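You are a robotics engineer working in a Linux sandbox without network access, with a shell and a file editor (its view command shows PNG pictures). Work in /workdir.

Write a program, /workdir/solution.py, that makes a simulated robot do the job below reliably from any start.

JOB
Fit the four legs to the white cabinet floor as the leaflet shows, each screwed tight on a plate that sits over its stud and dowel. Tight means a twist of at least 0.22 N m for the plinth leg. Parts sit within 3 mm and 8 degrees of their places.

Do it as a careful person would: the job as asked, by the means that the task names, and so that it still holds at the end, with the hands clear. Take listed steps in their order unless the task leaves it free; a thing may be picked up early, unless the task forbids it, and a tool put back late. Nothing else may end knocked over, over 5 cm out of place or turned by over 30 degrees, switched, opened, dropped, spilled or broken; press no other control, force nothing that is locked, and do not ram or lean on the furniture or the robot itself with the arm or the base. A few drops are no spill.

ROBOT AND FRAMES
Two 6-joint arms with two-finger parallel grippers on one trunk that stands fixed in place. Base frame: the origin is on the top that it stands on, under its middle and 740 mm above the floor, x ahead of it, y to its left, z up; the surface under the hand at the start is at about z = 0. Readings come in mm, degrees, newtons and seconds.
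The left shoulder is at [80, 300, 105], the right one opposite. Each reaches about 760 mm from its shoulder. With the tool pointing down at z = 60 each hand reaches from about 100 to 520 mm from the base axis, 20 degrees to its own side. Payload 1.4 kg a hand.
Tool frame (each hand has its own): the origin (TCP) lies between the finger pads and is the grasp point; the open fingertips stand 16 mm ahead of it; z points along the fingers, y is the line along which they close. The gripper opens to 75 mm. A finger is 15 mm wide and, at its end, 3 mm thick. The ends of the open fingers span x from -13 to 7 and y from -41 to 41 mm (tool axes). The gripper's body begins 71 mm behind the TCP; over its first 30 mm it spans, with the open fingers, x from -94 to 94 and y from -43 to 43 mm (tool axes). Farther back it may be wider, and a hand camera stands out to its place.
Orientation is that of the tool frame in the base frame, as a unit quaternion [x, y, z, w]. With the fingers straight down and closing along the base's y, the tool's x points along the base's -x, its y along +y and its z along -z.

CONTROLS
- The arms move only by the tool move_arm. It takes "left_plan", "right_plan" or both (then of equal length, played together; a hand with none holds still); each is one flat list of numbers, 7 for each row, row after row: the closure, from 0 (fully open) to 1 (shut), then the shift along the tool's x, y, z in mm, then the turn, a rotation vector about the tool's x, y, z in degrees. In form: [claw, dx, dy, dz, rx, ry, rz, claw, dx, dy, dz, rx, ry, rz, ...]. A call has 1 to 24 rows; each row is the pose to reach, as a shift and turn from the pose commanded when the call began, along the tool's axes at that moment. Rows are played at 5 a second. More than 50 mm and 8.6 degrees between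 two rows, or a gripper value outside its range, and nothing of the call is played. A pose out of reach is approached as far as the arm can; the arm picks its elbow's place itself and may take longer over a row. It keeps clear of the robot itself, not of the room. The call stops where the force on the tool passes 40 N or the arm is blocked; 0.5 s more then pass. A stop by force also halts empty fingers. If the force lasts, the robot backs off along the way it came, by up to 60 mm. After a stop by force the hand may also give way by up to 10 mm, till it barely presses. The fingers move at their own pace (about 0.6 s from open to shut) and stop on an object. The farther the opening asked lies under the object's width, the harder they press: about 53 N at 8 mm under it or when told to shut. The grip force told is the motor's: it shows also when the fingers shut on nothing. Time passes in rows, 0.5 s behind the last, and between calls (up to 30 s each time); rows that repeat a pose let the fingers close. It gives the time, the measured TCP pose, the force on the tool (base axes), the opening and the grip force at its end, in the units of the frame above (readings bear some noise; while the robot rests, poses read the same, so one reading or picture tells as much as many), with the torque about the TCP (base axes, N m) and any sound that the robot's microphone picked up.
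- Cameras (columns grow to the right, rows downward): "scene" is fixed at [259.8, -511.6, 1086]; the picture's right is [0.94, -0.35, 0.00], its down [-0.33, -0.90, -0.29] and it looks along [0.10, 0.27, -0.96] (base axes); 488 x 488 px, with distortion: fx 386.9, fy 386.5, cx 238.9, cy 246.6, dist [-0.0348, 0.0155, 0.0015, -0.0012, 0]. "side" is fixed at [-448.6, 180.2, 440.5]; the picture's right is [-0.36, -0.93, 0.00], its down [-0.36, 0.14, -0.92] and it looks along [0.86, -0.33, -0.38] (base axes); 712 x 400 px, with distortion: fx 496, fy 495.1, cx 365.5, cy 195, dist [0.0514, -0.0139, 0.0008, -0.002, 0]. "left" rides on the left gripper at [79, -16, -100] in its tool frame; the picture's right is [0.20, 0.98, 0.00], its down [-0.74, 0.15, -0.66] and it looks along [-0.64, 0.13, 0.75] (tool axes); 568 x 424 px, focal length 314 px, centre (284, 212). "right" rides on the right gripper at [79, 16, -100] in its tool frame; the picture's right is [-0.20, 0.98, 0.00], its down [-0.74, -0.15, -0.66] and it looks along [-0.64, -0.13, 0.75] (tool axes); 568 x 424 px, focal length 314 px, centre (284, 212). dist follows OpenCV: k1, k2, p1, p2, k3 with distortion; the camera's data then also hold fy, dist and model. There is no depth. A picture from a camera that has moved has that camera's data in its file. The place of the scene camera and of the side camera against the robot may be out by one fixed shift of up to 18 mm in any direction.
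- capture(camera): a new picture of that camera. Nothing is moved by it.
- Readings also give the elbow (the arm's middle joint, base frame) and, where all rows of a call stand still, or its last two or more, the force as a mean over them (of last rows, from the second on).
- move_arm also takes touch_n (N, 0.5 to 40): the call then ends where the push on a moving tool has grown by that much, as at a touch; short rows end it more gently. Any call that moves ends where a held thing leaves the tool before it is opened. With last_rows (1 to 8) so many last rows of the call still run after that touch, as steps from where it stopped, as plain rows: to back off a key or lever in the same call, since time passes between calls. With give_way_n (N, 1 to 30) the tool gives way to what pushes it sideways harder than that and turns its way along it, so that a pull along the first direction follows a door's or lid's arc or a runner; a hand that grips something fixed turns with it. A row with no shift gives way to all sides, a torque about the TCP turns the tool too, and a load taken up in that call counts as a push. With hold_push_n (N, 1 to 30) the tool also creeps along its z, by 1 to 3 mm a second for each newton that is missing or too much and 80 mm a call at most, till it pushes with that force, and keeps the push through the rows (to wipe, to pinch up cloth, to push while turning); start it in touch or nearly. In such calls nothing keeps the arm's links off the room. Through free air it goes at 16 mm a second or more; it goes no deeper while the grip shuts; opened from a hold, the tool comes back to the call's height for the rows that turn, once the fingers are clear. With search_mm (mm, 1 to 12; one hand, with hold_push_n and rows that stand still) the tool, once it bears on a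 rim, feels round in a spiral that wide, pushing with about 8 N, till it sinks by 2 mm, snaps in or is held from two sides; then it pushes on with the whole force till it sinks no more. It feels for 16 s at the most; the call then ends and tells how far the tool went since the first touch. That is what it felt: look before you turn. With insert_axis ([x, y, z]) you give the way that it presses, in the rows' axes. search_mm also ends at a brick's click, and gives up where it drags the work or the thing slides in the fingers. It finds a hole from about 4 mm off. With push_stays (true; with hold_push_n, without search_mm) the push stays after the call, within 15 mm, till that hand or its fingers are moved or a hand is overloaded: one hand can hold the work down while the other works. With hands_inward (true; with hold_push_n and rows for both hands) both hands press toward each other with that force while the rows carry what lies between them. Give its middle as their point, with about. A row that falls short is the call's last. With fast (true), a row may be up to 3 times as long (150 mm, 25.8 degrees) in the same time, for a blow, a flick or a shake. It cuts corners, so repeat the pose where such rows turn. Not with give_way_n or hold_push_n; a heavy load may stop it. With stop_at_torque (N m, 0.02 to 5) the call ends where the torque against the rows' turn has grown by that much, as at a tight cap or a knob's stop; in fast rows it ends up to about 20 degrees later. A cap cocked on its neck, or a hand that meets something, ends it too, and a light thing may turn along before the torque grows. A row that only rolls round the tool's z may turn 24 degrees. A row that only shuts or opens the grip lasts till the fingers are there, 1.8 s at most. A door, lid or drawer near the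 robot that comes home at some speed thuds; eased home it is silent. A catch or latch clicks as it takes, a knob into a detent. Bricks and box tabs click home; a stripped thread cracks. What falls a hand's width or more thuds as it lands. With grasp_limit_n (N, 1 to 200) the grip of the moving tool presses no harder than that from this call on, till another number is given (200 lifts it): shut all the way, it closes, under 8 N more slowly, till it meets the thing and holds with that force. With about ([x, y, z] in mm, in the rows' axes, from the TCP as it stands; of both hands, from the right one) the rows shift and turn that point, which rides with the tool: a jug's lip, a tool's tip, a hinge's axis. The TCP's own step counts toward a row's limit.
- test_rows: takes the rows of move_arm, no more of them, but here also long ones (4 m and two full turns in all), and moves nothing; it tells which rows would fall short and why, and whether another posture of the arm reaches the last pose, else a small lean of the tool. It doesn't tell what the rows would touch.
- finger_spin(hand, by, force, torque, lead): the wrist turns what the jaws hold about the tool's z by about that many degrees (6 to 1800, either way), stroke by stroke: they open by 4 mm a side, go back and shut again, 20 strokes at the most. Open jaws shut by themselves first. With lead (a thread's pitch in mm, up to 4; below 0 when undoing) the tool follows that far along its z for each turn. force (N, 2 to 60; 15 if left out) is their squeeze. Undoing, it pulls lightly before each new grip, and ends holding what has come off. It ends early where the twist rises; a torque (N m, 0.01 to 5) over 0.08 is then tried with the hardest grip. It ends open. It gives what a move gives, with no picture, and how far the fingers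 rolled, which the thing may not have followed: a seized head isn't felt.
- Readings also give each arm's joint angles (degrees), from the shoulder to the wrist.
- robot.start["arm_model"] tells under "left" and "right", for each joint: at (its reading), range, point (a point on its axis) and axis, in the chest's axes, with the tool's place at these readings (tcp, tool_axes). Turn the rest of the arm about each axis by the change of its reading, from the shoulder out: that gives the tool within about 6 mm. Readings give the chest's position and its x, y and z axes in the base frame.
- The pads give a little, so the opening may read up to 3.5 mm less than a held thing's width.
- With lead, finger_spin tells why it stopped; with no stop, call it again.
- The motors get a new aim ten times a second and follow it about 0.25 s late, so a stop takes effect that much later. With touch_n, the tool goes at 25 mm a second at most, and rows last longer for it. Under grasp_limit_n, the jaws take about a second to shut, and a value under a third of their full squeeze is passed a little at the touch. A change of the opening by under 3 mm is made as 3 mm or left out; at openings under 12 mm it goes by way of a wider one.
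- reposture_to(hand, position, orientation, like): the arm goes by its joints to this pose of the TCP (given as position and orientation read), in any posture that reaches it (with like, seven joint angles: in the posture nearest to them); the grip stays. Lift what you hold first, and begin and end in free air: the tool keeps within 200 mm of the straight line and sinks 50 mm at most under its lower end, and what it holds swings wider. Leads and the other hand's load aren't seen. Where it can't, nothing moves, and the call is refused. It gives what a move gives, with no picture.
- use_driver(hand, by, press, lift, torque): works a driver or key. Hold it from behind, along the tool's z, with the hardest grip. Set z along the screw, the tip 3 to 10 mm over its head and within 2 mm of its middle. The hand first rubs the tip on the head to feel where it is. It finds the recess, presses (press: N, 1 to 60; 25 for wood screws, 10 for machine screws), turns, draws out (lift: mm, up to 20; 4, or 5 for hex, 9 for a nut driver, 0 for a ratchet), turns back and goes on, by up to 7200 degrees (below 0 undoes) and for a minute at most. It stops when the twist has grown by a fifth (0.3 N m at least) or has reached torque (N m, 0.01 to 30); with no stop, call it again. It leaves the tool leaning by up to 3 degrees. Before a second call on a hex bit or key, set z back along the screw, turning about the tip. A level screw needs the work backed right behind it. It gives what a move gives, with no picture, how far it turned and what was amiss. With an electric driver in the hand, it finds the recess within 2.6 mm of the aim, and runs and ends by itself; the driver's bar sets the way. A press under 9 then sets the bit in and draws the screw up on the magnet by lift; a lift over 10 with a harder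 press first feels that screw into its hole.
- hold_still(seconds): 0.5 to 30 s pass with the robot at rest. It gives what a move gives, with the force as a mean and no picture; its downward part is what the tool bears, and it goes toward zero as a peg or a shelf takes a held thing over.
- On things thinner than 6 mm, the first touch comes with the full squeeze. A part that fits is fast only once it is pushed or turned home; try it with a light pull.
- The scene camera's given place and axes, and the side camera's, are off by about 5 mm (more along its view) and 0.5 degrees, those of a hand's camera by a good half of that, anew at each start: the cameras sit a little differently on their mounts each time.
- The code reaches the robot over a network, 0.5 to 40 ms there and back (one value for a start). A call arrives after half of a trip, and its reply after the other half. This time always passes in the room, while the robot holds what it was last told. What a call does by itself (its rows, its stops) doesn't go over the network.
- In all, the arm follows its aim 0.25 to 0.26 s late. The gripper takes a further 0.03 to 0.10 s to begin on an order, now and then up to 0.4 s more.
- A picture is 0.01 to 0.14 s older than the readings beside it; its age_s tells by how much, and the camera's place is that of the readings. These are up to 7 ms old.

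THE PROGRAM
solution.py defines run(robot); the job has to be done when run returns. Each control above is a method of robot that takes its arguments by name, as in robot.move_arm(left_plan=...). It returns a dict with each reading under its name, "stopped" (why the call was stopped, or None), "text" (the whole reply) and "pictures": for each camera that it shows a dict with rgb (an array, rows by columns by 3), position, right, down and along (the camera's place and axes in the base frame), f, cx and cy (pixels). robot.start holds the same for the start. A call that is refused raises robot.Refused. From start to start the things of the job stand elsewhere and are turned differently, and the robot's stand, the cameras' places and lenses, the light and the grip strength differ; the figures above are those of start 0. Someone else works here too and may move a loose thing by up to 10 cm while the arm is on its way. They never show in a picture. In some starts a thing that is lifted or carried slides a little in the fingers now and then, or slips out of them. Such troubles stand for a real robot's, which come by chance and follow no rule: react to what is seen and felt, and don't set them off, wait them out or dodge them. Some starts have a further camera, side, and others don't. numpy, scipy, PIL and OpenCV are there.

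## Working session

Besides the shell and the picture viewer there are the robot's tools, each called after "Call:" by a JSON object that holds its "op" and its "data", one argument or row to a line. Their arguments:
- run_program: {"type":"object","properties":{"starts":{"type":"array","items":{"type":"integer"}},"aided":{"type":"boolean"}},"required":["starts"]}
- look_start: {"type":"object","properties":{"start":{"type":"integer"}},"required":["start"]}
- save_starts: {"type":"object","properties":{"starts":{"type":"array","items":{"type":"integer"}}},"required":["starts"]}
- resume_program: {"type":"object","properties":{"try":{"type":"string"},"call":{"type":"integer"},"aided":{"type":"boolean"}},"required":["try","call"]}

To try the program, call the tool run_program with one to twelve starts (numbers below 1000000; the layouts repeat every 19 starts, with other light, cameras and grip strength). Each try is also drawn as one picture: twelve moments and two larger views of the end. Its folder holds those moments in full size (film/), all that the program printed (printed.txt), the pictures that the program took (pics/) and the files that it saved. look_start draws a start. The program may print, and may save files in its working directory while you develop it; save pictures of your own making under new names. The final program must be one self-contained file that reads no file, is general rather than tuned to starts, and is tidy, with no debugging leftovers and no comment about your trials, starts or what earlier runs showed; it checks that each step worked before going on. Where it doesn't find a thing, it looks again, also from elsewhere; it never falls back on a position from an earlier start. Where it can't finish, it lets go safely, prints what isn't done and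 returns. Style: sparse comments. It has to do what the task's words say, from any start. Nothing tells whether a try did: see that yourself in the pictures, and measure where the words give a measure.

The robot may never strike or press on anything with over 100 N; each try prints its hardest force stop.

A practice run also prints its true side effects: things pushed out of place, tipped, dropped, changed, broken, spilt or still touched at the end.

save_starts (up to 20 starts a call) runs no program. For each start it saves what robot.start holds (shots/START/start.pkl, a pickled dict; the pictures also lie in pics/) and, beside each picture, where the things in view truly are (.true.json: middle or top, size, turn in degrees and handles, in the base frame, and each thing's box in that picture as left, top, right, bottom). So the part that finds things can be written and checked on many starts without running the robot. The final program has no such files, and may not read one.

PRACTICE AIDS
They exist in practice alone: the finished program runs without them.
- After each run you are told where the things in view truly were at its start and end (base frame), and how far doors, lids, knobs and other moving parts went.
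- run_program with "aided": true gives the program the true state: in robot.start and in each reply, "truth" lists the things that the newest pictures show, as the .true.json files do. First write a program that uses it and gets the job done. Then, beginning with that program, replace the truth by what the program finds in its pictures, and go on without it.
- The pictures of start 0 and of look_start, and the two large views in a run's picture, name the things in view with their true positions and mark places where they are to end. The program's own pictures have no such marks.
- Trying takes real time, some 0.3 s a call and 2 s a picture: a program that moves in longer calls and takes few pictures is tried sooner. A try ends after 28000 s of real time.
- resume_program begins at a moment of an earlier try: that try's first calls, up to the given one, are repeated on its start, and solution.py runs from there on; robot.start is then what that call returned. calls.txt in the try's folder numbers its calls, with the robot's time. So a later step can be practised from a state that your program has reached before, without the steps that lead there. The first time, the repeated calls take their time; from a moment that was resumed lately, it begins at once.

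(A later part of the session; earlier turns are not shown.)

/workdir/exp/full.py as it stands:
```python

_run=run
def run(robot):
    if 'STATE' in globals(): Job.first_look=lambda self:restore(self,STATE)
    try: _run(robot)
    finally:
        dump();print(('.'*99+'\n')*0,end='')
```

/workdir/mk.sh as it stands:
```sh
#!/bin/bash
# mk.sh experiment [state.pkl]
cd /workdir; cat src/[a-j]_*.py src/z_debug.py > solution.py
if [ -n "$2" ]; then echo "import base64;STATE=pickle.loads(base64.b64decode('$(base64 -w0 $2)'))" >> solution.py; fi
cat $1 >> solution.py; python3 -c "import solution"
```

```bash
cd /workdir && cat src/g_hands.py src/h_fit.py src/i_job.py src/z_debug.py
```

```text
# ---------------------------------------------------------------- handling the parts

def rested(kind, pose):
    """A measured pose with the freedoms put right that the part's rest or roundness settles."""
    if kind == "plate":
        return frame(spin(2, heading(pose[:3, 0])), pose[:3, 3])
    foot, z = point(pose, (0, 0, FOOT_AT)), pose[:3, 2]
    if z[2] > 0.9:
        return frame(p=foot - FOOT_AT * UP)
    return frame(spin(2, heading(z)) @ spin(1, math.acos(z[2])), foot - FOOT_AT * z)


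def rolled_like(M, model):
    """M turned about its own z to be as like the model as it can."""
    R = M[:3, :3].T @ model[:3, :3]
    return M @ about_z(math.atan2(R[1, 0] - R[0, 1], R[0, 0] + R[1, 1]))


def merit(fit):
    return fit.match * fit.seen ** 0.3


class Handler(Surveyor):
    """Takes parts and puts them down."""

    def __init__(self, robot):
        super().__init__(robot)
        self.planner = Planner(self.room)

    def fit_loose(self, view, part, doubt=1.0):
        sigma = spread((6, 6, 2), (1, 1, 8)) if part.upright else spread((6, 6, 4), (5, 5, 8))
        return snap(view, part, doubt * sigma, self.rng)

    def locate(self, arm, part):
        """Measure a loose part and its neighbours from close by."""
        room, view = self.room, arm.look()
        others = [other for other in room.things() if other is not part]
        guesses = [part] + [guess for guess in find_parts(view, part.middle[:2] - 30, part.middle[:2] + 30, room.floor, True)
                            if all(guess.distance(other) > 20 for other in others)]
        fit, best = max(((self.fit_loose(view, guess), guess) for guess in guesses), key=lambda pair: merit(pair[0]))
        debug("locate", arm.side, view, [(best.shape, fit.pose)], best.kind, fit.match, fit.seen, point(fit.pose, best.core) - part.middle, fit.pose[2, 2:])
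        if fit.match < 0.6 or fit.seen < 0.3:
            room.loose.remove(part)
            room.mistaken.append(part)
            raise Failed(f"the {part.kind} is not where it was seen")
        part.kind, part.pose, part.score = best.kind, rested(best.kind, fit.pose), 1.0
        for other in room.loose:
            if other is not part and other.distance(part) < 100:
                fit = self.fit_loose(view, other)
                if fit.match > 0.8 and fit.seen > 0.6:
                    other.pose = rested(other.kind, fit.pose)

    def take(self, move):
        """Pick the part up; False if a close look shows that the move must be planned anew."""
        arm, part, grip = move.arm, move.part, move.grip
        kind, planned = part.kind, part.pose @ move.take
        arm.gap = grip.gap
        self.go_to(arm, backed_off(planned, BACK_OFF))
        self.locate(arm, part)
        if part.kind == "leg" and part.upright:
            part.pose = rolled_like(part.pose, planned @ inv(move.take))
        tool = part.pose @ move.take
        change, strains = between(planned, tool), self.planner.strain(arm, part, np.array([planned, tool]), grip.gap, 3)
        if part.kind != kind or norm(change[:3]) > 25 or norm(change[3:]) > 15 * DEG or not strains[1] < strains[0] + 2 < np.inf:
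            if part.kind != kind or norm(change[:3]) > 3 or not np.isfinite(strains[1]):
                return False
        arm.line(backed_off(tool, 26))
        arm.settle(backed_off(tool, 20), 2, 1, 3)
        fit = self.fit_loose(view := arm.look(), part, 0.6)
        debug("near", arm.side, view, [(part.shape, fit.pose)], fit.match, fit.seen, point(fit.pose, part.core) - part.middle)
        if fit.match < 0.5 and fit.seen > 0.3:
            raise Failed(f"the {kind} has moved")
        if fit.match > 0.75 and fit.seen > 0.45:
            part.pose = rolled_like(rested(kind, fit.pose), part.pose) if kind == "leg" else rested(kind, fit.pose)
            tool = part.pose @ move.take
        arm.settle(backed_off(tool, 10), 1.5, 1, 2)
        arm.line(tool, 6)
        arm.settle(tool, 1.2, 1, 2)
        off = between(tool, arm.pose)
        if norm(off[:3]) < 7:
            arm.set_gap(0)
        debug("grip", arm.side, None, (), arm.opening, off / spread(1, 1), between(tool, arm.pose) / spread(1, 1), arm.read("ft_force"))
        if not grip.width - 6 < arm.opening < grip.width + 3:
            part.bad_grips.append(tool)
            self.let_go(arm, grip.gap)
            raise Failed(f"the fingers did not close on the {kind}")
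        self.room.loose.remove(part)
        arm.part, arm.width, arm.hold = part, grip.width, inv(arm.pose) @ part.pose
        arm.hold[1, 3] -= (inv(move.take) - arm.hold)[1] @ (0, 0, -grip.height, -1)
        arm.line(lifted(arm, arm.pose), 10, touching=True)
        self.measure_hold(arm)
        return True

    def measure_hold(self, arm):
        """See how the part now sits in the fingers. Gives the view, with the part covered."""
        part, view = arm.part, arm.look()
        part.pose = arm.load
        fit = snap(view, part, spread(2.5, 3), self.rng)
        if fit.match < 0.8:
            wide = snap(view, part, spread(7, 14), self.rng, 40)
            fit = wide if wide.match > fit.match + 0.08 else fit
        hold = inv(arm.pose) @ fit.pose
        hold = rolled_like(hold, arm.hold) if part.kind == "leg" else hold
        debug("hold", arm.side, view, [(part.shape, fit.pose)], fit.match, fit.seen, point(hold, part.core) - point(arm.hold, part.core),
              between(arm.hold, hold)[3:] / DEG, arm.opening)
        if fit.match > 0.6 and fit.seen > 0.25:
            arm.hold, part.pose = hold, arm.pose @ hold
        elif arm.opening < arm.width - 9:
            raise Dropped(f"the {part.kind} slipped out of the {arm.side} hand")
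        view.cover(part.solids(), 4)
        return view

    def lower(self, arm, floor, give=11.0):
        """Lower the part till its origin is at this height, or it bears on something and the aim lies `give` deeper."""
        while (z := arm.load[2, 3]) > floor + 0.8 and z - (arm.aim @ arm.hold)[2, 3] < give:
            if not arm.line(raised(arm.aim, -min(6, z - floor + 1.5)), 2.5, touching=True):
                raise Failed(f"the {arm.side} hand was stopped")
        return z

    def ease(self, arm, height=-2.0):
        """Take the push off."""
        arm.line(raised(arm.aim, arm.pose[2, 3] - arm.aim[2, 3] + height), 8, touching=True)

    def let_go(self, arm, gap):
        arm.part = None
        arm.set_gap(gap)
        arm.line(backed_off(arm.pose, BACK_OFF), 12)

    def put_down(self, arm, target, gap):
        part = arm.part
        self.go_to(arm, raised(target, 28) @ inv(arm.hold))
        self.measure_hold(arm)
        if not np.isfinite(self.planner.strain(arm, part, (target @ inv(arm.hold))[None], gap, 4)[0]):
            raise Failed(f"the {part.kind} has slid too far to be put there")
        arm.settle(raised(target, 7) @ inv(arm.hold), 2, 1, 4)
        height = self.lower(arm, target[2, 3] - 6, 7) - target[2, 3]
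        debug("put", arm.side, None, (), between(target, arm.load) / spread(1, 1), arm.read("ft_force"))
        if height > 7:
            raise Failed(f"something is under the {part.kind}")
        self.ease(arm)
        part.pose = frame(target[:3, :3], np.r_[arm.load[:2, 3], target[2, 3]])
        part.pose, part.bad_grips = rested(part.kind, part.pose), []
        self.room.loose.append(part)
        self.let_go(arm, gap)


# ---------------------------------------------------------------- fitting the parts

THREAD_DEPTH = 4.5      # a leg set on its stud stands this far above its final height
TIGHT = 0.7             # N m as read: the 0.22 that are asked for, the wrist's friction, and a margin


class Fitter(Handler):
    """Puts plates and legs on their seats."""

    def over_seat(self, arm, seat, target, height):
        """Bring the part over its seat. Gives its final pose as the hand's camera has it."""
        self.go_to(arm, raised(target, height + 14) @ inv(arm.hold))
        for _ in range(3):
            hold = arm.hold
            board = self.sight_board(arm, self.measure_hold(arm))
            if norm(between(hold, arm.hold)[3:]) < 3 * DEG and board is not None:
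                break
            arm.line(raised(target, height + 18) @ inv(arm.hold))
        if not np.isfinite(self.planner.strain(arm, arm.part, (target @ inv(arm.hold))[None], arm.width + 12, 4, False)[0]):
            raise Failed(f"the {arm.part.kind} has slid too far to be fitted")
        if board is None:
            return target
        return frame(target[:3, :3], target[:3, 3] + (board @ SEATS[seat] - self.room.board @ SEATS[seat])[:3, 3])

    def find_stud(self, arm, goal, top):
        """Set the part down till its hole takes the stud, whose top it meets so far above the goal."""
        spots = grid(*[np.arange(-4.5, 4.6, 0.25)] * 2)
        likely, drift = (1 + norm(spots) ** 2 / 3) ** -2, np.zeros(2)
        within = norm(spots[:, None] - spots) < 1
        for attempt in range(24):
            aim = spots[(within @ likely).argmax()] - drift
            arm.settle(shift(*aim, top + 3.5) @ goal @ inv(arm.hold), 0.7, 0.6, 4)
            height = self.lower(arm, goal[2, 3] + top - 4.5, 9) - goal[2, 3]
            landed = (arm.load - goal)[:2, 3]
            debug("stud", arm.side, None, (), attempt, aim + drift, landed, height - top, arm.read("ft_force"))
            if height < top - 2.7:
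                self.measure_hold(arm)
                if arm.load[2, 3] - goal[2, 3] < top - 2.2:
                    return
            likely *= 1 - 0.85 * np.exp(-norm(spots - landed) ** 4)
            drift += 0.4 * (landed - aim - drift)
            self.ease(arm, 6)
            if attempt % 3 == 2:
                self.measure_hold(arm)
        raise Failed(f"the {arm.part.kind} did not go over its stud")

    def seat_plate(self, move):
        arm, plate = move.arm, move.part
        goal = self.over_seat(arm, move.seat, move.target, STUD_HEIGHT)
        self.find_stud(arm, goal, STUD_HEIGHT)
        for turn in np.array([0, 2.5, -2.5, 5, -5, 0, 8, -8]) * DEG:
            self.lower(arm, goal[2, 3] + 14)
            upright = frame(spin(2, turn) @ goal[:3, :3], arm.load[:3, 3])
            arm.settle(upright @ inv(arm.hold), 3, 0.7, 2)
            self.lower(arm, goal[2, 3] - 3)
            self.measure_hold(arm)
            height = arm.load[2, 3] - goal[2, 3]
            debug("dowel", arm.side, None, (), turn / DEG, between(goal, arm.load) / spread(1, 1), arm.read("ft_force"), point(inv(arm.load), goal[:3, 3]) @ arm.hold[:3, :3].T)
            if height < 3:
                break
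            self.ease(arm, max(14 - height, 3))
        else:
            raise Failed("the plate did not go down over its dowel")
        self.ease(arm)
        plate.pose = goal
        self.let_go(arm, 58)
        self.check_fitted(arm, plate, move)

    def check_fitted(self, arm, part, move):
        """Look whether the part that was let go sits in its place."""
        view = arm.look()
        fit = snap(view, part, spread(3, (1, 1, 3)), self.rng)
        off = between(part.pose, rolled_like(fit.pose, part.pose) if part.kind == "leg" else fit.pose)
        debug("check", arm.side, view, [(part.shape, fit.pose)], fit.match, fit.seen, off / spread(1, 1))
        if fit.match < 0.5 or norm(off[:2]) > 6 or off[2] > 5 or norm(off[3:]) > 6 * DEG:
            self.room.loose.append(part)
            raise Failed(f"the {part.kind} does not sit right")
        part.pose = move.target
        self.room.fitted[part.kind][move.seat] = part

    def seat_leg(self, move):
        arm, leg = move.arm, move.part
        top = STUD_HEIGHT - PLATE_HEIGHT
        goal = self.over_seat(arm, move.seat, move.target, top + 6)
        self.find_stud(arm, goal, top)
        height = self.lower(arm, goal[2, 3], 7) - goal[2, 3]
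        debug("thread", arm.side, None, (), between(goal, arm.load) / spread(1, 1), point(inv(arm.load), goal[:3, 3]) @ arm.hold[:3, :3].T)
        if height > THREAD_DEPTH + 3:
            raise Failed("the leg did not go down to its thread")
        leg.pose = goal = frame(goal[:3, :3], np.r_[(goal + arm.load)[:2, 3] / 2, goal[2, 3]])
        self.screw(arm, leg, move.take)
        leg.pose = goal
        self.let_go(arm, 70)
        self.check_fitted(arm, leg, move)

    def screw(self, arm, leg, take):
        """Turn the leg that is held on its thread clockwise, stroke by stroke, till it is tight."""
        axis, total = leg.pose, 0.0
        start, span = self.planner.stroke(arm, leg, axis, take)
        first = (start + math.pi) % (2 * math.pi) - math.pi if start % (2 * math.pi) > span + 20 * DEG else start % (2 * math.pi)
        debug("stroke", arm.side, None, (), start / DEG, span / DEG, first / DEG)
        if span < 40 * DEG:
            raise Failed("the hand has no room to turn the leg")
        tool, angle, end = inv(arm.hold), 0.0, first - span
        while total < 2400 * DEG:
            if self.turn_leg(arm, raised(axis, -1), tool, angle, end):
                debug("tight", arm.side, None, (), total / DEG, arm.read("torque"), arm.reply["t"])
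                return
            total += angle - end
            tool, angle, arm.part = take, first, None
            arm.gap = 70
            arm.line(raised(arm.aim, 3), touching=True)
            arm.set_gap(70)
            arm.play(raised(axis, 2) @ about_z(steps_between(end, first)) @ tool)
            arm.settle(raised(axis, 2) @ about_z(first) @ tool, 2, 1.5, 3)
            arm.set_gap(0)
            if not FOOT_WIDTH - 6 < arm.opening < FOOT_WIDTH + 3:
                raise Failed("the leg is no longer on its stud")
        raise Failed("the leg turns without getting tight")

    def turn_leg(self, arm, axis, tool, angle, end):
        """One stroke; True if the leg came tight in it."""
        while angle > end + 2 * DEG:
            if arm.play(axis @ about_z(steps_between(angle, end)) @ tool, touching=True, stop_at_torque=0.4):
                return False
            for _ in range(5):
                arm.reply = self.robot.hold_still(seconds=0.5)
                twist = arm.read("torque")[2] + np.cross(arm.pose[:3, 3] - axis[:3, 3], arm.read("ft_force"))[2] / 1000
                debug("twist", arm.side, None, (), twist, heading((inv(axis) @ arm.pose @ inv(tool))[:3, 0]) / DEG)
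                if twist > TIGHT:
                    return True
                now = heading((inv(axis) @ arm.aim @ inv(tool))[:3, 0]) - angle
                angle += (now + math.pi) % (2 * math.pi) - math.pi - 2.5 * DEG
                if angle < end - 3 * DEG:
                    return False
                arm.play([axis @ about_z(angle) @ tool], touching=True)
        return False


def steps_between(start, end, step=7 * DEG):
    return np.linspace(start, end, math.ceil(abs(end - start) / step) + 2)[1:]


# ---------------------------------------------------------------- the job

class Job(Fitter):
    def work(self):
        self.first_look()
        for kind in KINDS:
            for _ in range(45):
                if not self.room.missing(kind):
                    break
                move = self.next_move(kind)
                try:
                    self.carry_out(move)
                except (Failed, self.robot.Refused) as trouble:
                    print(f"Trying again: {trouble}.")
                    move.part.failures += 1
                    self.free_hand(move.arm)
                    self.overview()
            if self.room.missing(kind):
                raise Failed(f"too many tries with the {kind}s")

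    def next_move(self, kind):
        looks = self.further_looks()
        while not (move := self.planner.next_move(kind)):
            if next(looks, "none left"):
                raise Failed(f"no further {kind} was found within reach")
        debug("MOVE", move.arm.side, None, (), kind, move.part.middle.round(), f"cost {move.cost:.1f} tilt {move.grip.tilt / DEG:.0f} h {move.grip.height:.0f} seat {move.seat}", move.target[:3, 3].round(), "t", max(a.reply["t"] for a in self.arms))
        save(self, "s%04d" % max(a.reply["t"] for a in self.arms))
        return move

    def carry_out(self, move):
        arm = move.arm
        planned_blind = not arm.calibrated
        self.make_ready(arm)
        if planned_blind or not self.take(move):
            return
        if move.seat is None:
            self.put_down(arm, move.target, move.grip.gap)
        elif move.part.kind == "plate":
            self.seat_plate(move)
        else:
            self.seat_leg(move)

    def free_hand(self, arm):
        """Put down whatever the hand holds, and draw it back."""
        for _ in range(3):
            if arm.part and arm.opening > arm.width - 9:
                try:
                    arm.line(lifted(arm, arm.pose), 10)
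                    self.measure_hold(arm)
                    if (place := self.planner.resting_place(arm)) is not None:
                        self.put_down(arm, place, arm.width + 20)
                except (Failed, self.robot.Refused) as trouble:
                    print(f"While putting a part down: {trouble}.")
        self.let_go(arm, min(max(arm.opening, 45) + 15, FULL_OPENING))

    def finish(self):
        for arm in self.arms:
            try:
                if arm.part or arm.gap == 0:
                    self.free_hand(arm)
                if self.room.board is not None:
                    self.park(arm)
            except (Failed, self.robot.Refused) as trouble:
                print(f"The {arm.side} arm is not parked: {trouble}.")
        missing = [f"{self.room.missing(kind)} {kind}(s)" for kind in KINDS if self.room.missing(kind)]
        print(f"Not done: {' and '.join(missing)} not fitted." if missing else "All four legs are tight on their plates.")


def run(robot):
    job = Job(robot)
    try:
        job.work()
    except (Failed, robot.Refused) as trouble:
        print(f"Giving up: {trouble}.")
    job.finish()


import pickle, time
np.set_printoptions(precision=2, suppress=True, linewidth=170)
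LOG = []
def debug(name, side=None, view=None, drawn=(), *rest):
    n = ""
    if view is not None:
        n = len(LOG)
        im = view.picture["rgb"][:, :, ::-1].copy()
        im = cv2.resize((255 * (im / 255.0) ** 0.75).astype(np.uint8), None, fx=2, fy=2, interpolation=cv2.INTER_CUBIC)
        for shape, M in drawn:
            P = view.outline(shape, M)[0]
            if len(P):
                for u, s in zip(view.project(P), view.visible(P)):
                    if np.abs(u).max() < 5000:
                        cv2.circle(im, tuple(((u * 2 + 0.5) * 16).astype(int)), 14, (0, 0, 255) if s else (255, 160, 0), -1, cv2.LINE_AA, 4)
        cv2.putText(im, f"{n} {name}", (8, 34), 0, 1.2, (0, 255, 255), 3)
        cv2.imwrite(f"d{n:03d}.jpg", im, [1, 85])
        LOG.append(dict(name=name, side=side, pic={k: (cv2.imencode(".png", v)[1] if k == "rgb" else v) for k, v in view.picture.items()},
                        pose=view.pose.copy(), covered=cv2.imencode(".png", view.covered)[1], drawn=[M for _, M in drawn]))
    print(n, name, side or "", *[f"{x:.2f}" if isinstance(x, float) else x for x in rest], flush=True)
def dump(extra=None):
    pickle.dump(LOG, open("log.pkl", "wb"))
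    if extra is not None: pickle.dump(extra, open("state.pkl", "wb"))
def st(arm,name,ref):
    P=arm.pose@arm.hold
    print(name,between(ref,P)/spread(1,1),'F',arm.read('ft_force'),'T',arm.read('torque'),'op',arm.opening,arm.reply['stopped'],'t',arm.reply['t'])
def words(arm): print('   >>',[l for l in arm.reply['text'].split('\n') if not l.startswith(('left_','right_','chest','t:'))])
def save(H,name):
    P=lambda p:dict(p.__dict__)
    pickle.dump(dict(arms=[{k:v for k,v in a.__dict__.items() if k not in('robot','part')}|{'reply':{k:v for k,v in a.reply.items() if k!='pictures'}} for a in H.arms],board=H.room.board,leaflet=H.room.leaflet,
      loose=[P(p) for p in H.room.loose],fitted={k:{i:P(p) for i,p in v.items()} for k,v in H.room.fitted.items()},scene=H.scene_pose,held=[a.part and a.part.kind for a in H.arms],rng=H.rng.bit_generator.state),open(name+'.pkl','wb'))
def restore(H,d,r=None):
    for a,s,k in zip(H.arms,d['arms'],d['held']):
        a.__dict__.update(s);a.part=k and Part(k,a.pose@a.hold)
    H.room.board,H.room.leaflet,H.scene_pose=d['board'],d['leaflet'],d['scene'];H.rng.bit_generator.state=d['rng']
    H.room.loose=[Part(**p) for p in d['loose']];H.room.fitted={k:{i:Part(**p) for i,p in v.items()} for k,v in d['fitted'].items()}
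```

```bash
cd /workdir && ./mk.sh exp/full.py && echo ok
```

```text
ok
```

Call:
{"op": "run_program", "data": {
  "starts": [9]
}}

```text
start 9: the program ran to its end; ended at 1041 s after 770 calls; force stops 0; side effects: none; picture: runs/016_start9/film.png
truly, at the start (base frame, mm): leg plate middle [286.0, 444.0, 9.0], turned 125.0 degrees; leg plate middle [157.0, 206.0, 9.0], turned 47.0 degrees; leg plate middle [127.0, -110.0, 9.0], turned 24.0 degrees; leg plate middle [250.0, -234.0, 9.0], turned -176.0 degrees; plinth leg middle [260.0, 310.0, 20.0], turned -105.0 degrees; plinth leg middle [555.0, 265.0, 20.0], turned 149.0 degrees; plinth leg middle [332.0, -320.0, 20.0], turned -20.0 degrees; plinth leg middle [533.0, -248.0, 20.0], turned -135.0 degrees; leg stand middle [372.0, 338.0, 13.0], turned -97.0 degrees; leg stand middle [379.0, -372.0, 13.0], turned -68.0 degrees; leaflet middle [551.0, -6.0, 133.0], turned -100.0 degrees; brad box middle [670.0, -530.0, 18.0], turned -73.0 degrees; pine offcut middle [670.0, 610.0, 10.0], turned -121.0 degrees
truly, at the end (base frame, mm): leg plate middle [377.0, 151.0, 27.0], turned 90.0 degrees; leg plate middle [234.0, -92.0, 27.0], turned -90.0 degrees; leg plate middle [233.0, 151.0, 27.0], turned 91.0 degrees; leg plate middle [377.0, -92.0, 27.0], turned -90.0 degrees; plinth leg middle [233.0, 142.0, 78.0], turned 122.0 degrees; plinth leg middle [233.0, -82.0, 79.0], turned 169.0 degrees; plinth leg middle [377.0, 142.0, 79.0], turned -100.0 degrees; plinth leg middle [533.0, -248.0, 20.0], turned -135.0 degrees; leg stand middle [372.0, 338.0, 13.0], turned -97.0 degrees; leg stand middle [379.0, -372.0, 13.0], turned -68.0 degrees
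48 -9.61
 twist right 0.75 -10.51
 tight right 1030.00 [0.03 0.27 0.75] 788.90
91 check right 0.92 1.00 [-0.01 -0.57  0.79 -0.12 -0.12 -0.  ]
 MOVE right leg [ 331. -322.   20.] cost 7.8 tilt 61 h 77 seat None [233.  28.  18.] t 792.20
92 locate right leg 0.90 0.89 [ 0.29 -3.74  1.51] [ 0.14 15.77]
93 near right 0.87 0.82 [0.26 0.84 0.03]
 grip right 47.00 [ 0.5  -0.56  0.91  0.19  0.2   0.12] [ 0.54 -0.07  0.03  0.14  0.29  0.12] [ 0.4 -0.9  1.4]
94 hold right 0.94 0.67 [-0.52 -0.24  1.6 ] [ 0.15  0.85 -0.29] 47.00
95 hold right 0.93 0.67 [-0.05 -0.02  0.24] [-0.04  0.36  0.07] 47.00
 put right [ 2.23  1.67  0.38  0.22 -1.1  -0.02] [-0.7  0.2  4.5]
 MOVE left leg [235.  27.  60.] cost 4.8 tilt 8 h 77 seat 0 [375. 140.  36.] t 828.20
96 locate left leg 0.83 1.00 [-0.93 -2.91  0.44] [ 1.   18.44]
97 near left 0.82 1.00 [-0.18 -1.44 -2.45]
 grip left 47.00 [-0.52 -0.22  0.28 -0.15 -0.09 -0.18] [-1.01 -1.01 -0.14 -0.31 -0.26 -0.25] [ 1.7 -0.5  1. ]
98 hold left 0.98 0.71 [ 0.56  0.18 -3.97] [ 0.18 -0.7  -0.03] 47.00
99 hold left 0.90 0.70 [ 0.22 -0.01 -0.04] [-0.02  0.13  0.  ] 47.00
100 board left 1.00 0.04 [ 0.42  2.7  -2.52  0.29  0.55  0.11]
101 hold left 0.92 0.71 [0.02 0.04 0.01] [ 0.03  0.06 -0.  ] 47.00
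102 board left 1.00 0.04 [-0.24  3.12 -2.75  0.48  0.66 -0.  ]
103 hold left 0.92 0.70 [ 0.01 -0.02 -0.08] [-0.02 -0.01  0.  ] 47.00
104 board left 0.99 0.15 [ 0.19  2.99 -2.92  0.4   0.48  0.08]
 stud left 0 [0. 0.] [ 1.21 -0.7 ] 1.11 [ 1.1 -0.3  4.3]
 stud left 1 [-0.25  0.  ] [-1.16 -0.08] 0.96 [ 1.6 -0.3  5.7]
 stud left 2 [0.25 0.5 ] [0.3  0.58] 0.63 [ 1.9 -2.4  8.5]
105 hold left 0.87 0.70 [ 0.08 -0.07 -0.05] [ 0.02  0.01 -0.  ] 47.00
 stud left 3 [-0.25 -1.  ] [-0.5  -0.92] -6.04 [ 2.8 -1.1  3.2]
106 hold left 0.96 0.70 [ 0.23  0.13 -0.05] [-0.16  0.27  0.02] 47.00
 thread left [-0.77 -0.94  5.76  0.16  0.18  0.08] [-0.18  0.65  5.85]
 stroke left 410.00 180.00 50.00
 STOP left stopped in row 11 (left hand): the torque grew by the amount asked; the commanded pose is now the measured one 984.50 [-0.1  0.   0.5] [-0.34 -0.09 -0.18]
 twist left -0.13 -11.29
 twist left 0.19 -11.53
 twist left 0.49 -11.75
 twist left 0.76 -12.90
 tight left 1030.00 [ 0.12 -0.01  0.77] 990.70
107 check left 0.89 1.00 [-1.15 -1.67  0.97  0.1   0.56 -0.  ]
108 survey  []
109 survey  []
110 survey  []
111 survey  []
112 survey  []
113 survey  []
114 survey  []
115 survey  []
116 survey  []
Giving up: no further leg was found within reach.
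Not done: 1 leg(s) not fitted.
```

```bash
cd /workdir && cut -c1-230 runs/016_start9/printed.txt | head -230
```

```text
0 survey  [('plate', 148.0, 197.0, 0.86), ('plate', 259.0, -236.0, 0.85), ('plate', 117.0, -117.0, 0.77), ('plate', 289.0, 434.0, 0.35), ('plate', 574.0, 275.0, 0.34)]
1 survey  [('plate', 148.0, 197.0, 0.86), ('plate', 259.0, -236.0, 0.92), ('plate', 117.0, -117.0, 0.86), ('plate', 289.0, 434.0, 0.79), ('leg', 259.0, 308.0, 0.62), ('leg', 331.0, -322.0, 0.6), ('leg', 553.0, 263.0, 0.54)]
2 survey  [('plate', 148.0, 197.0, 0.86), ('plate', 259.0, -236.0, 0.92), ('plate', 117.0, -117.0, 0.86), ('plate', 289.0, 434.0, 0.8), ('leg', 259.0, 308.0, 0.62), ('leg', 331.0, -322.0, 0.6), ('leg', 553.0, 263.0, 0.54)]
3 survey  [('plate', 148.0, 197.0, 0.86), ('plate', 259.0, -236.0, 0.93), ('plate', 117.0, -117.0, 0.86), ('plate', 289.0, 434.0, 0.8), ('leg', 259.0, 308.0, 0.7), ('leg', 331.0, -322.0, 0.61), ('leg', 553.0, 263.0, 0.54)]
4 survey  [('plate', 148.0, 197.0, 0.86), ('plate', 259.0, -236.0, 0.93), ('plate', 117.0, -117.0, 0.86), ('plate', 289.0, 434.0, 0.8), ('leg', 259.0, 308.0, 0.7), ('leg', 331.0, -322.0, 0.61), ('leg', 553.0, 263.0, 0.56)]
 MOVE left plate [148. 197.   9.] cost 6.0 tilt 0 h 13 seat 0 [375. 140.  18.] t 28.60
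5 board left 0.95 0.79 [-2.02 -3.53  1.45 -0.87  0.17 -0.36]
6 board left 0.93 0.89 [-1.83 -3.9   2.18 -0.65  0.41 -0.08]
7 board left 0.95 0.89 [ 1.5   4.14 -4.26  0.8   0.54  0.61]
8 board left 0.92 0.80 [-0.13  1.78 -3.06  0.35  0.33  0.09]
9 board left 0.91 0.80 [ 0.87 -0.32 -0.5  -0.35 -0.15  0.07]
10 board left 0.97 0.69 [ 0.97 -1.58  1.74 -0.46  0.11 -0.17]
11 board left 0.92 0.77 [ 0.86  1.56 -0.81  0.17  0.25  0.32]
 calibrated left [ 1.02 -2.96  0.11  0.2  -0.04 -0.27  1.21 -0.61  0.36  0.1   0.11  0.06 -1.49  0.8   1.46 -0.52 -0.09 -0.07] 1.75
 MOVE left plate [148. 197.   9.] cost 3.0 tilt 0 h 13 seat 0 [375. 140.  18.] t 61.20
12 locate left plate 0.99 1.00 [-2.47 -3.12  1.47] [1.   1.47]
13 near left 0.98 1.00 [-0.16 -0.13  0.26]
 grip left 62.10 [-0.64  0.04 10.59  0.34  0.05  0.32] [-0.64  0.04 10.59  0.34  0.05  0.32] [ 0.6  0.8 -0.2]
Trying again: the fingers did not close on the plate.
14 survey  [('plate', 146.0, 193.0, 1.0), ('plate', 259.0, -236.0, 0.93), ('plate', 117.0, -117.0, 0.86), ('plate', 289.0, 434.0, 0.82), ('leg', 259.0, 308.0, 0.7), ('leg', 331.0, -322.0, 0.61), ('leg', 553.0, 263.0, 0.56)]
 MOVE left plate [ 117. -117.    9.] cost 3.0 tilt 0 h 13 seat 0 [375. 140.  18.] t 84.50
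15 locate left plate 0.96 1.00 [-2.3  -2.49  1.54] [1.   1.54]
16 near left 0.97 1.00 [0.35 0.11 0.17]
 grip left 62.10 [42.96 19.91 42.46 -0.19 -1.01  7.77] [42.96 19.91 42.46 -0.19 -1.01  7.77] [ 0.7 -0.9  0.5]
Trying again: the fingers did not close on the plate.
17 survey  [('plate', 146.0, 193.0, 1.0), ('plate', 259.0, -236.0, 0.93), ('plate', 115.0, -119.0, 1.0), ('plate', 289.0, 434.0, 0.83), ('leg', 259.0, 308.0, 0.7), ('leg', 331.0, -322.0, 0.61), ('leg', 553.0, 263.0, 0.56)]
 MOVE left plate [ 259. -236.    9.] cost 3.9 tilt 38 h 15 seat 2 [231. 140.  18.] t 115.30
18 locate left plate 0.99 0.91 [ 0.48 -0.61 -2.27] [ 1.   -2.28]
19 near left 0.98 1.00 [2.31 0.81 0.02]
 grip left 51.00 [ 0.    0.8  -3.68  0.2  -0.12  0.12] [-0.49  0.97 -2.48  0.16 -0.14 -0.15] [-0.4 -0.8  0.5]
Trying again: the fingers did not close on the plate.
20 survey  [('plate', 146.0, 193.0, 1.0), ('plate', 261.0, -236.0, 1.0), ('plate', 115.0, -119.0, 1.0), ('plate', 289.0, 434.0, 0.83), ('leg', 259.0, 308.0, 0.7), ('leg', 331.0, -322.0, 0.61), ('leg', 553.0, 263.0, 0.56)]
 MOVE left plate [289. 434.   9.] cost 3.0 tilt 0 h 13 seat 0 [375. 140.  18.] t 145.90
21 locate left plate 0.96 1.00 [-3.94  1.57 -0.96] [ 1.   -0.96]
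22 near left 1.00 1.00 [-0.3   0.54  0.14]
 grip left 38.60 [ 0.2  -0.6   0.33 -0.07  0.11  0.23] [-0.   -0.11  0.33 -0.07  0.11  0.18] [-0.9 -0.5 -0.7]
23 hold left 1.00 0.80 [-0.47  0.34  0.08] [-0.46  0.56 -0.07] 38.60
24 hold left 0.94 0.81 [-0.05 -0.05  0.16] [0.02 0.41 0.01] 38.60
25 board left 0.96 0.39 [-3.11  0.9  -2.83 -0.03  0.22 -0.38]
 stud left 0 [0. 0.] [0.63 0.49] -5.30 [-0.1 -0.2  0.8]
26 hold left 0.99 0.80 [ 0.03  0.09 -0.04] [ 0.18 -0.21 -0.05] 38.60
27 hold left 0.89 0.81 [ 0.02 -0.13 -0.01] [-0.75 -0.03  0.11] 38.60
 dowel left 0.00 [ 0.65 -0.83 -1.25 -0.54 -1.25 -0.4 ] [ 2.5 -0.6  6.1] [ 0.8  -0.65 -1.27]
28 check left 0.89 1.00 [ 0.86  0.17 -0.97 -0.23  0.17 -0.09]
 MOVE left plate [ 115. -119.   11.] cost 3.6 tilt 10 h 14 seat 2 [231. 140.  18.] t 188.10
29 locate left plate 1.00 1.00 [ 1.5  -1.28  2.44] [1.   4.14]
30 near left 0.99 1.00 [-0.04  0.24  0.1 ]
 grip left 37.00 [-0.59  0.05 -0.55  0.27  0.23 -0.1 ] [-1.09 -0.66 -0.18  0.11  0.39 -0.2 ] [-0.2  1.6  0.7]
31 hold left 0.95 0.83 [-1.19  0.39 -0.14] [-0.24 -0.82  1.57] 37.00
32 hold left 1.00 0.82 [-0.07  0.04  0.15] [0.1  0.03 0.11] 37.00
33 board left 0.95 0.36 [-1.62 -1.55  0.01  0.01  0.51 -0.25]
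 stud left 0 [0. 0.] [-0.39  0.33] -1.07 [ 1.  -1.3 11. ]
 stud left 1 [ 0.5 -0.5] [ 2.21 -1.86] -0.80 [ 1.1 -1.4 11.4]
 stud left 2 [ 0.5 -0.5] [ 0.36 -0.45] -5.57 [-0.5  0.6  0.4]
34 hold left 1.00 0.83 [-0.03  0.07  0.01] [-0.06 -0.08  0.11] 37.00
35 hold left 0.93 0.82 [-1.09 -0.01  0.43] [0.24 0.71 5.92] 35.60
 dowel left 0.00 [ 2.   -0.67  9.02  0.75 -0.45 -5.79] [ 1.1 -1.9 14.9] [ 3.57 -0.24  8.55]
36 hold left 0.84 0.82 [ 0.16  0.05 -0.2 ] [ 0.68 -0.18  0.5 ] 35.60
 dowel left 2.50 [ 1.96 -0.31 -0.17 -0.77 -0.31  1.42] [ 0.  -1.4 11.8] [ 1.88 -0.4  -0.5 ]
37 check left 0.89 1.00 [ 1.2  -0.22 -0.61  0.01  0.09  0.95]
 MOVE left plate [146. 193.  11.] cost 3.8 tilt 0 h 13 seat 3 [231. -84.  18.] t 244.70
38 locate left plate 0.99 1.00 [ 1.43  2.48 -0.63] [1.  1.1]
39 near left 0.99 0.94 [ 0.15 -0.18  0.09]
 grip left 35.60 [ 0.73  0.67 -0.39 -0.16 -0.2  -0.39] [ 0.54  0.16  0.12 -0.23  0.16 -0.5 ] [ 0.1 -1.4  2.3]
40 hold left 1.00 0.70 [-3.76  0.49  0.03] [-0.56  0.66 -6.78] 35.60
41 hold left 0.91 0.71 [-0.22 -0.08  0.3 ] [ 0.06 -0.28 -0.24] 35.60
42 board left 1.00 0.04 [ 0.59 -2.83  1.37 -0.77  0.17 -0.34]
43 hold left 0.89 0.71 [-0.03 -0.02  0.06] [-0.13 -0.19 -0.09] 35.60
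44 board left 1.00 0.04 [ 0.51 -2.64  1.26 -0.71  0.21 -0.25]
45 hold left 0.90 0.71 [-0.01  0.01  0.02] [-0.02 -0.11  0.09] 35.60
46 board left 0.97 0.04 [ 0.46 -2.65  1.3  -0.65  0.14 -0.27]
 stud left 0 [0. 0.] [1.1  0.22] 1.01 [ 0.4 -2.   5.7]
 stud left 1 [-0.5  0. ] [-0.93 -0.3 ] 1.02 [ 1.5 -5.2  5.8]
 stud left 2 [-0.25  0.75] [-0.51  0.63] 1.44 [ 0.9 -2.6  4.4]
47 hold left 0.85 0.70 [-0.21 -0.1   0.23] [-0.39 -0.4  -0.31] 35.60
 stud left 3 [ 0.25 -1.  ] [-0.25 -2.42] -7.12 [ 0.  -0.4  0.6]
48 hold left 0.84 0.70 [-0.27 -0.09  0.4 ] [-0.21 -0.79 -0.05] 35.60
49 hold left 0.81 0.69 [-0.02 -0.09 -0.02] [-0.83  0.46  0.16] 35.60
 dowel left 0.00 [-0.49 -2.83  1.64 -1.32 -1.04 -0.25] [ 0.7 -2.8  6.9] [ 1.48 -2.41  1.7 ]
50 check left 0.85 0.96 [-0.43 -3.    1.14 -0.86  0.77 -0.77]
 MOVE left plate [ 261. -236.    7.] cost 4.9 tilt 38 h 15 seat 1 [375. -84.  18.] t 301.30
51 locate left plate 0.95 1.00 [ 0.24 -1.4   4.06] [1.   1.81]
52 near left 0.97 1.00 [-2.59  0.49  0.74]
 grip left 37.00 [-0.13 -0.1   1.09 -0.21 -0.23  0.14] [-0.13  0.2   1.52  0.03 -0.21  0.1 ] [-2.   3.1  0.4]
53 hold left 0.92 0.84 [-0.65  0.28 -0.39] [ 0.72 -1.23  0.51] 37.00
54 hold left 0.87 0.84 [-0.06 -0.01  0.21] [0.06 0.01 0.09] 37.00
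55 board left 0.91 0.16 [-0.1  -0.21  0.31  0.07  0.35  0.3 ]
 stud left 0 [0. 0.] [ 0.27 -1.16] -7.05 [-2.8  6.  -1.3]
56 hold left 0.88 0.85 [-0.22  0.15  0.31] [ 0.47 -0.05  0.33] 37.00
57 hold left 0.80 0.84 [ 0.36 -0.08 -0.57] [-0.61  0.39  0.02] 37.00
 dowel left 0.00 [ 1.27 -1.38  0.03  0.06 -0.41 -0.01] [ 0.2 -0.4  5.3] [ 1.43  0.6  -1.06]
58 check left 0.89 1.00 [ 0.91 -0.79  0.23 -0.23  0.16 -0.25]
 MOVE left leg [259. 308.  20.] cost 11.0 tilt -68 h 77 seat None [303. 148.  18.] t 345.20
59 locate left leg 0.82 1.00 [-3.91  2.49 -0.69] [ 0.15 13.1 ]
60 near left 0.73 1.00 [ 1.21 -1.01 -1.04]
 grip left 47.20 [ 0.38  2.21  6.45 -0.12 -0.1  -0.18] [-0.41  2.31  5.98 -0.12  0.14 -0.11] [0.3 1.  1.7]
61 hold left 0.86 0.71 [-0.91 -0.44  0.44] [0.53 0.12 1.33] 47.20
62 hold left 0.90 0.72 [-0.1   0.07  0.12] [-0.04 -0.   -0.1 ] 47.20
 put left [ 2.34 -2.   -0.99 -1.96  0.31  0.95] [3.2 2.7 1.4]
 MOVE left leg [304. 146.  60.] cost 4.5 tilt 0 h 77 seat 2 [231. 140.  36.] t 379.80
63 locate left leg 0.91 1.00 [ 0.87 -0.93 -1.16] [ 1.   16.84]
64 near left 0.92 1.00 [-0.21 -0.21  0.41]
 grip left 46.20 [ 0.03 -0.1   0.48  0.07 -0.17  0.02] [-0.28  0.69  0.3   0.11  0.08  0.02] [-0.8  0.3  0.3]
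65 hold left 0.96 0.67 [ 0.65  0.3  -0.72] [-0.14 -0.63  0.  ] 46.20
66 hold left 0.89 0.68 [ 0.14  0.06 -0.08] [ 0.11  0.35 -0.  ] 46.20
67 board left 0.93 0.18 [-1.77  0.23 -0.52  0.05  0.87 -0.01]
 stud left 0 [0. 0.] [ 1.96 -1.25] -0.28 [ 2.   0.5 13.3]
 stud left 1 [0. 0.] [-0.6  -0.59] -6.86 [0.6 0.7 1.6]
68 hold left 0.89 0.68 [0.52 0.19 0.05] [-0.4   0.89 -0.  ] 46.20
 thread left [-0.19 -1.16  4.05 -0.5   0.52  0.06] [-0.96  0.72  4.04]
 stroke left 360.00 180.00 0.00
 STOP left stopped in row 3 (left hand): the torque grew by the amount asked; the commanded pose is now the measured one 530.00 [ 2.5 -0.3  1.2] [-0.39 -0.08 -0.04]
 twist left 0.01 -11.49
 twist left 0.18 -11.71
 twist left 0.54 -12.32
 twist left 0.58 -13.74
 twist left 0.68 -15.19
 STOP left stopped in row 3 (left hand): the torque grew by the amount asked; the commanded pose is now the measured one 540.00 [ 2.3 -1.8  0.9] [ 0.56  0.26 -0.19]
 twist left -0.05 -26.20
 twist left 0.24 -26.43
 twist left 0.63 -26.67
 twist left 0.86 -27.01
 tight left 1080.00 [-0.04  0.12  0.87] 546.20
69 check left 0.92 1.00 [ 0.28  1.04 -0.56 -0.07  0.67 -0.  ]
 MOVE left leg [553. 263.  20.] cost 11.0 tilt 97 h 77 seat None [282.  33.  33.] t 549.50
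70 locate left leg 0.90 0.67 [-2.67  3.59 -4.91] [ 0.1  11.17]
71 near left 0.86 0.74 [ 1.4   2.63 -2.48]
 grip left 46.20 [ 0.42 -0.52 -0.37  0.08 -0.1   0.12] [ 0.52 -0.12 -0.95  0.09  0.17 -0.02] [2.6 0.2 1.6]
72 hold left 0.91 0.56 [ 2.15 -0.04 -2.22] [-0.03 -0.9  -0.2 ] 46.20
73 hold left 0.92 0.56 [ 0.05 -0.06 -0.2 ] [-0.01  0.13 -0.08] 46.20
 put left [ 1.65  0.35 -1.07 -0.43 -0.22 -0.06] [ 3.8 -5.7  5.6]
 MOVE right leg [304.  -3.  38.] cost 9.3 tilt 61 h 77 seat None [233.  28.  18.] t 582.30
74 board right 0.81 0.77 [-5.11  6.44  6.04  3.34  4.57 -1.17]
75 board right 0.86 0.83 [-0.3  -3.14  0.47 -0.06  0.31 -0.13]
76 board right 0.83 0.85 [ 2.13 -2.18 -0.51 -0.11  0.05 -0.34]
77 board right 0.82 0.94 [ 0.5  -1.24  1.51  0.16  0.16 -0.06]
78 board right 0.87 0.80 [ 1.11  0.15 -0.87  0.21  0.1  -0.04]
79 board right 0.87 0.74 [ 0.7   0.52  0.04  0.54 -0.13 -0.32]
80 board right 0.87 0.79 [ 0.19  0.89 -0.11  0.24  0.05 -0.08]
 calibrated right [-11.31   2.87  -0.31   0.73   0.08  -1.5   -1.55   3.45  -1.51   0.05   0.15   0.17  -0.73   0.26   0.37  -0.16  -0.08   0.  ] 1.38
 MOVE right leg [304.  -3.  38.] cost 7.7 tilt 61 h 77 seat None [303. -92.  18.] t 618.40
81 locate right leg 0.94 0.85 [-1.16  0.54 -4.33] [ 0.1  29.61]
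82 near right 0.91 0.84 [0.02 0.28 0.63]
 grip right 46.20 [-0.33  0.4  -1.79 -0.08  0.1   0.5 ] [-0.75  1.33 -1.3   0.09  0.16  0.43] [ 1.7  0.2 -0.6]
83 hold right 0.92 0.65 [ 0.78  0.12 -1.52] [-0.28  0.15  0.49] 46.20
84 hold right 0.93 0.65 [-0.02 -0.48  3.33] [ 0.44 -3.23 -0.68] 46.20
 put right [ 6.37  4.01 -0.61  1.24 -1.79 -0.44] [-0.7  0.5  3.9]
 MOVE right leg [306. -91.  60.] cost 4.7 tilt 8 h 77 seat 3 [231. -84.  36.] t 653.90
85 locate right leg 0.87 1.00 [-1.52 -0.23 -1.17] [ 1.   16.83]
86 near right 0.89 1.00 [0.17 0.35 0.03]
 grip right 46.70 [-0.31 -0.31 -0.23  0.14 -0.09 -0.06] [-0.11 -0.43 -0.97  0.2   0.06 -0.04] [1.4 1.1 0.6]
87 hold right 0.93 0.71 [ 0.48 -0.04 -0.42] [-0.05 -0.32  0.01] 46.70
88 hold right 0.88 0.71 [-0.07  0.04  0.03] [ 0.1   0.24 -0.01] 46.70
89 board right 0.92 0.54 [-0.05  1.53 -0.73  0.38  0.34  0.05]
 stud right 0 [0. 0.] [0.38 0.23] -5.62 [ 0.9  0.4 -0.2]
90 hold right 0.87 0.71 [ 0.55  0.08 -0.09] [-0.01  0.87  0.  ] 46.70
 thread right [ 0.33 -1.14  4.98 -0.5  -0.22 -0.15] [-0.4   0.33  5.09]
 stroke right 410.00 180.00 50.00
 STOP right stopped in row 11 (right hand): the torque grew by the amount asked; the commanded pose is now the measured one 782.60 [0.2 0.  0. ] [ 0.06 -0.11 -0.15]
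 twist right -0.12 -8.97
 twist right 0.17 -9.29
 twist right 0.48 -9.61
 twist right 0.75 -10.51
 tight right 1030.00 [0.03 0.27 0.75] 788.90
91 check right 0.92 1.00 [-0.01 -0.57  0.79 -0.12 -0.12 -0.  ]
 MOVE right leg [ 331. -322.   20.] cost 7.8 tilt 61 h 77 seat None [233.  28.  18.] t 792.20
92 locate right leg 0.90 0.89 [ 0.29 -3.74  1.51] [ 0.14 15.77]
93 near right 0.87 0.82 [0.26 0.84 0.03]
 grip right 47.00 [ 0.5  -0.56  0.91  0.19  0.2   0.12] [ 0.54 -0.07  0.03  0.14  0.29  0.12] [ 0.4 -0.9  1.4]
94 hold right 0.94 0.67 [-0.52 -0.24  1.6 ] [ 0.15  0.85 -0.29] 47.00
95 hold right 0.93 0.67 [-0.05 -0.02  0.24] [-0.04  0.36  0.07] 47.00
 put right [ 2.23  1.67  0.38  0.22 -1.1  -0.02] [-0.7  0.2  4.5]
 MOVE left leg [235.  27.  60.] cost 4.8 tilt 8 h 77 seat 0 [375. 140.  36.] t 828.20
96 locate left leg 0.83 1.00 [-0.93 -2.91  0.44] [ 1.   18.44]
97 near left 0.82 1.00 [-0.18 -1.44 -2.45]
 grip left 47.00 [-0.52 -0.22  0.28 -0.15 -0.09 -0.18] [-1.01 -1.01 -0.14 -0.31 -0.26 -0.25] [ 1.7 -0.5  1. ]
98 hold left 0.98 0.71 [ 0.56  0.18 -3.97] [ 0.18 -0.7  -0.03] 47.00
99 hold left 0.90 0.70 [ 0.22 -0.01 -0.04] [-0.02  0.13  0.  ] 47.00
100 board left 1.00 0.04 [ 0.42  2.7  -2.52  0.29  0.55  0.11]
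101 hold left 0.92 0.71 [0.02 0.04 0.01] [ 0.03  0.06 -0.  ] 47.00
102 board left 1.00 0.04 [-0.24  3.12 -2.75  0.48  0.66 -0.  ]
103 hold left 0.92 0.70 [ 0.01 -0.02 -0.08] [-0.02 -0.01  0.  ] 47.00
104 board left 0.99 0.15 [ 0.19  2.99 -2.92  0.4   0.48  0.08]
 stud left 0 [0. 0.] [ 1.21 -0.7 ] 1.11 [ 1.1 -0.3  4.3]
 stud left 1 [-0.25  0.  ] [-1.16 -0.08] 0.96 [ 1.6 -0.3  5.7]
 stud left 2 [0.25 0.5 ] [0.3  0.58] 0.63 [ 1.9 -2.4  8.5]
105 hold left 0.87 0.70 [ 0.08 -0.07 -0.05] [ 0.02  0.01 -0.  ] 47.00
 stud left 3 [-0.25 -1.  ] [-0.5  -0.92] -6.04 [ 2.8 -1.1  3.2]
106 hold left 0.96 0.70 [ 0.23  0.13 -0.05] [-0.16  0.27  0.02] 47.00
 thread left [-0.77 -0.94  5.76  0.16  0.18  0.08] [-0.18  0.65  5.85]
 stroke left 410.00 180.00 50.00
 STOP left stopped in row 11 (left hand): the torque grew by the amount asked; the commanded pose is now the measured one 984.50 [-0.1  0.   0.5] [-0.34 -0.09 -0.18]
 twist left -0.13 -11.29
 twist left 0.19 -11.53
 twist left 0.49 -11.75
 twist left 0.76 -12.90
 tight left 1030.00 [ 0.12 -0.01  0.77] 990.70
107 check left 0.89 1.00 [-1.15 -1.67  0.97  0.1   0.56 -0.  ]
108 survey  []
109 survey  []
110 survey  []
111 survey  []
112 survey  []
113 survey  []
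114 survey  []
115 survey  []
116 survey  []
Giving up: no further leg was found within reach.
Not done: 1 leg(s) not fitted.
```

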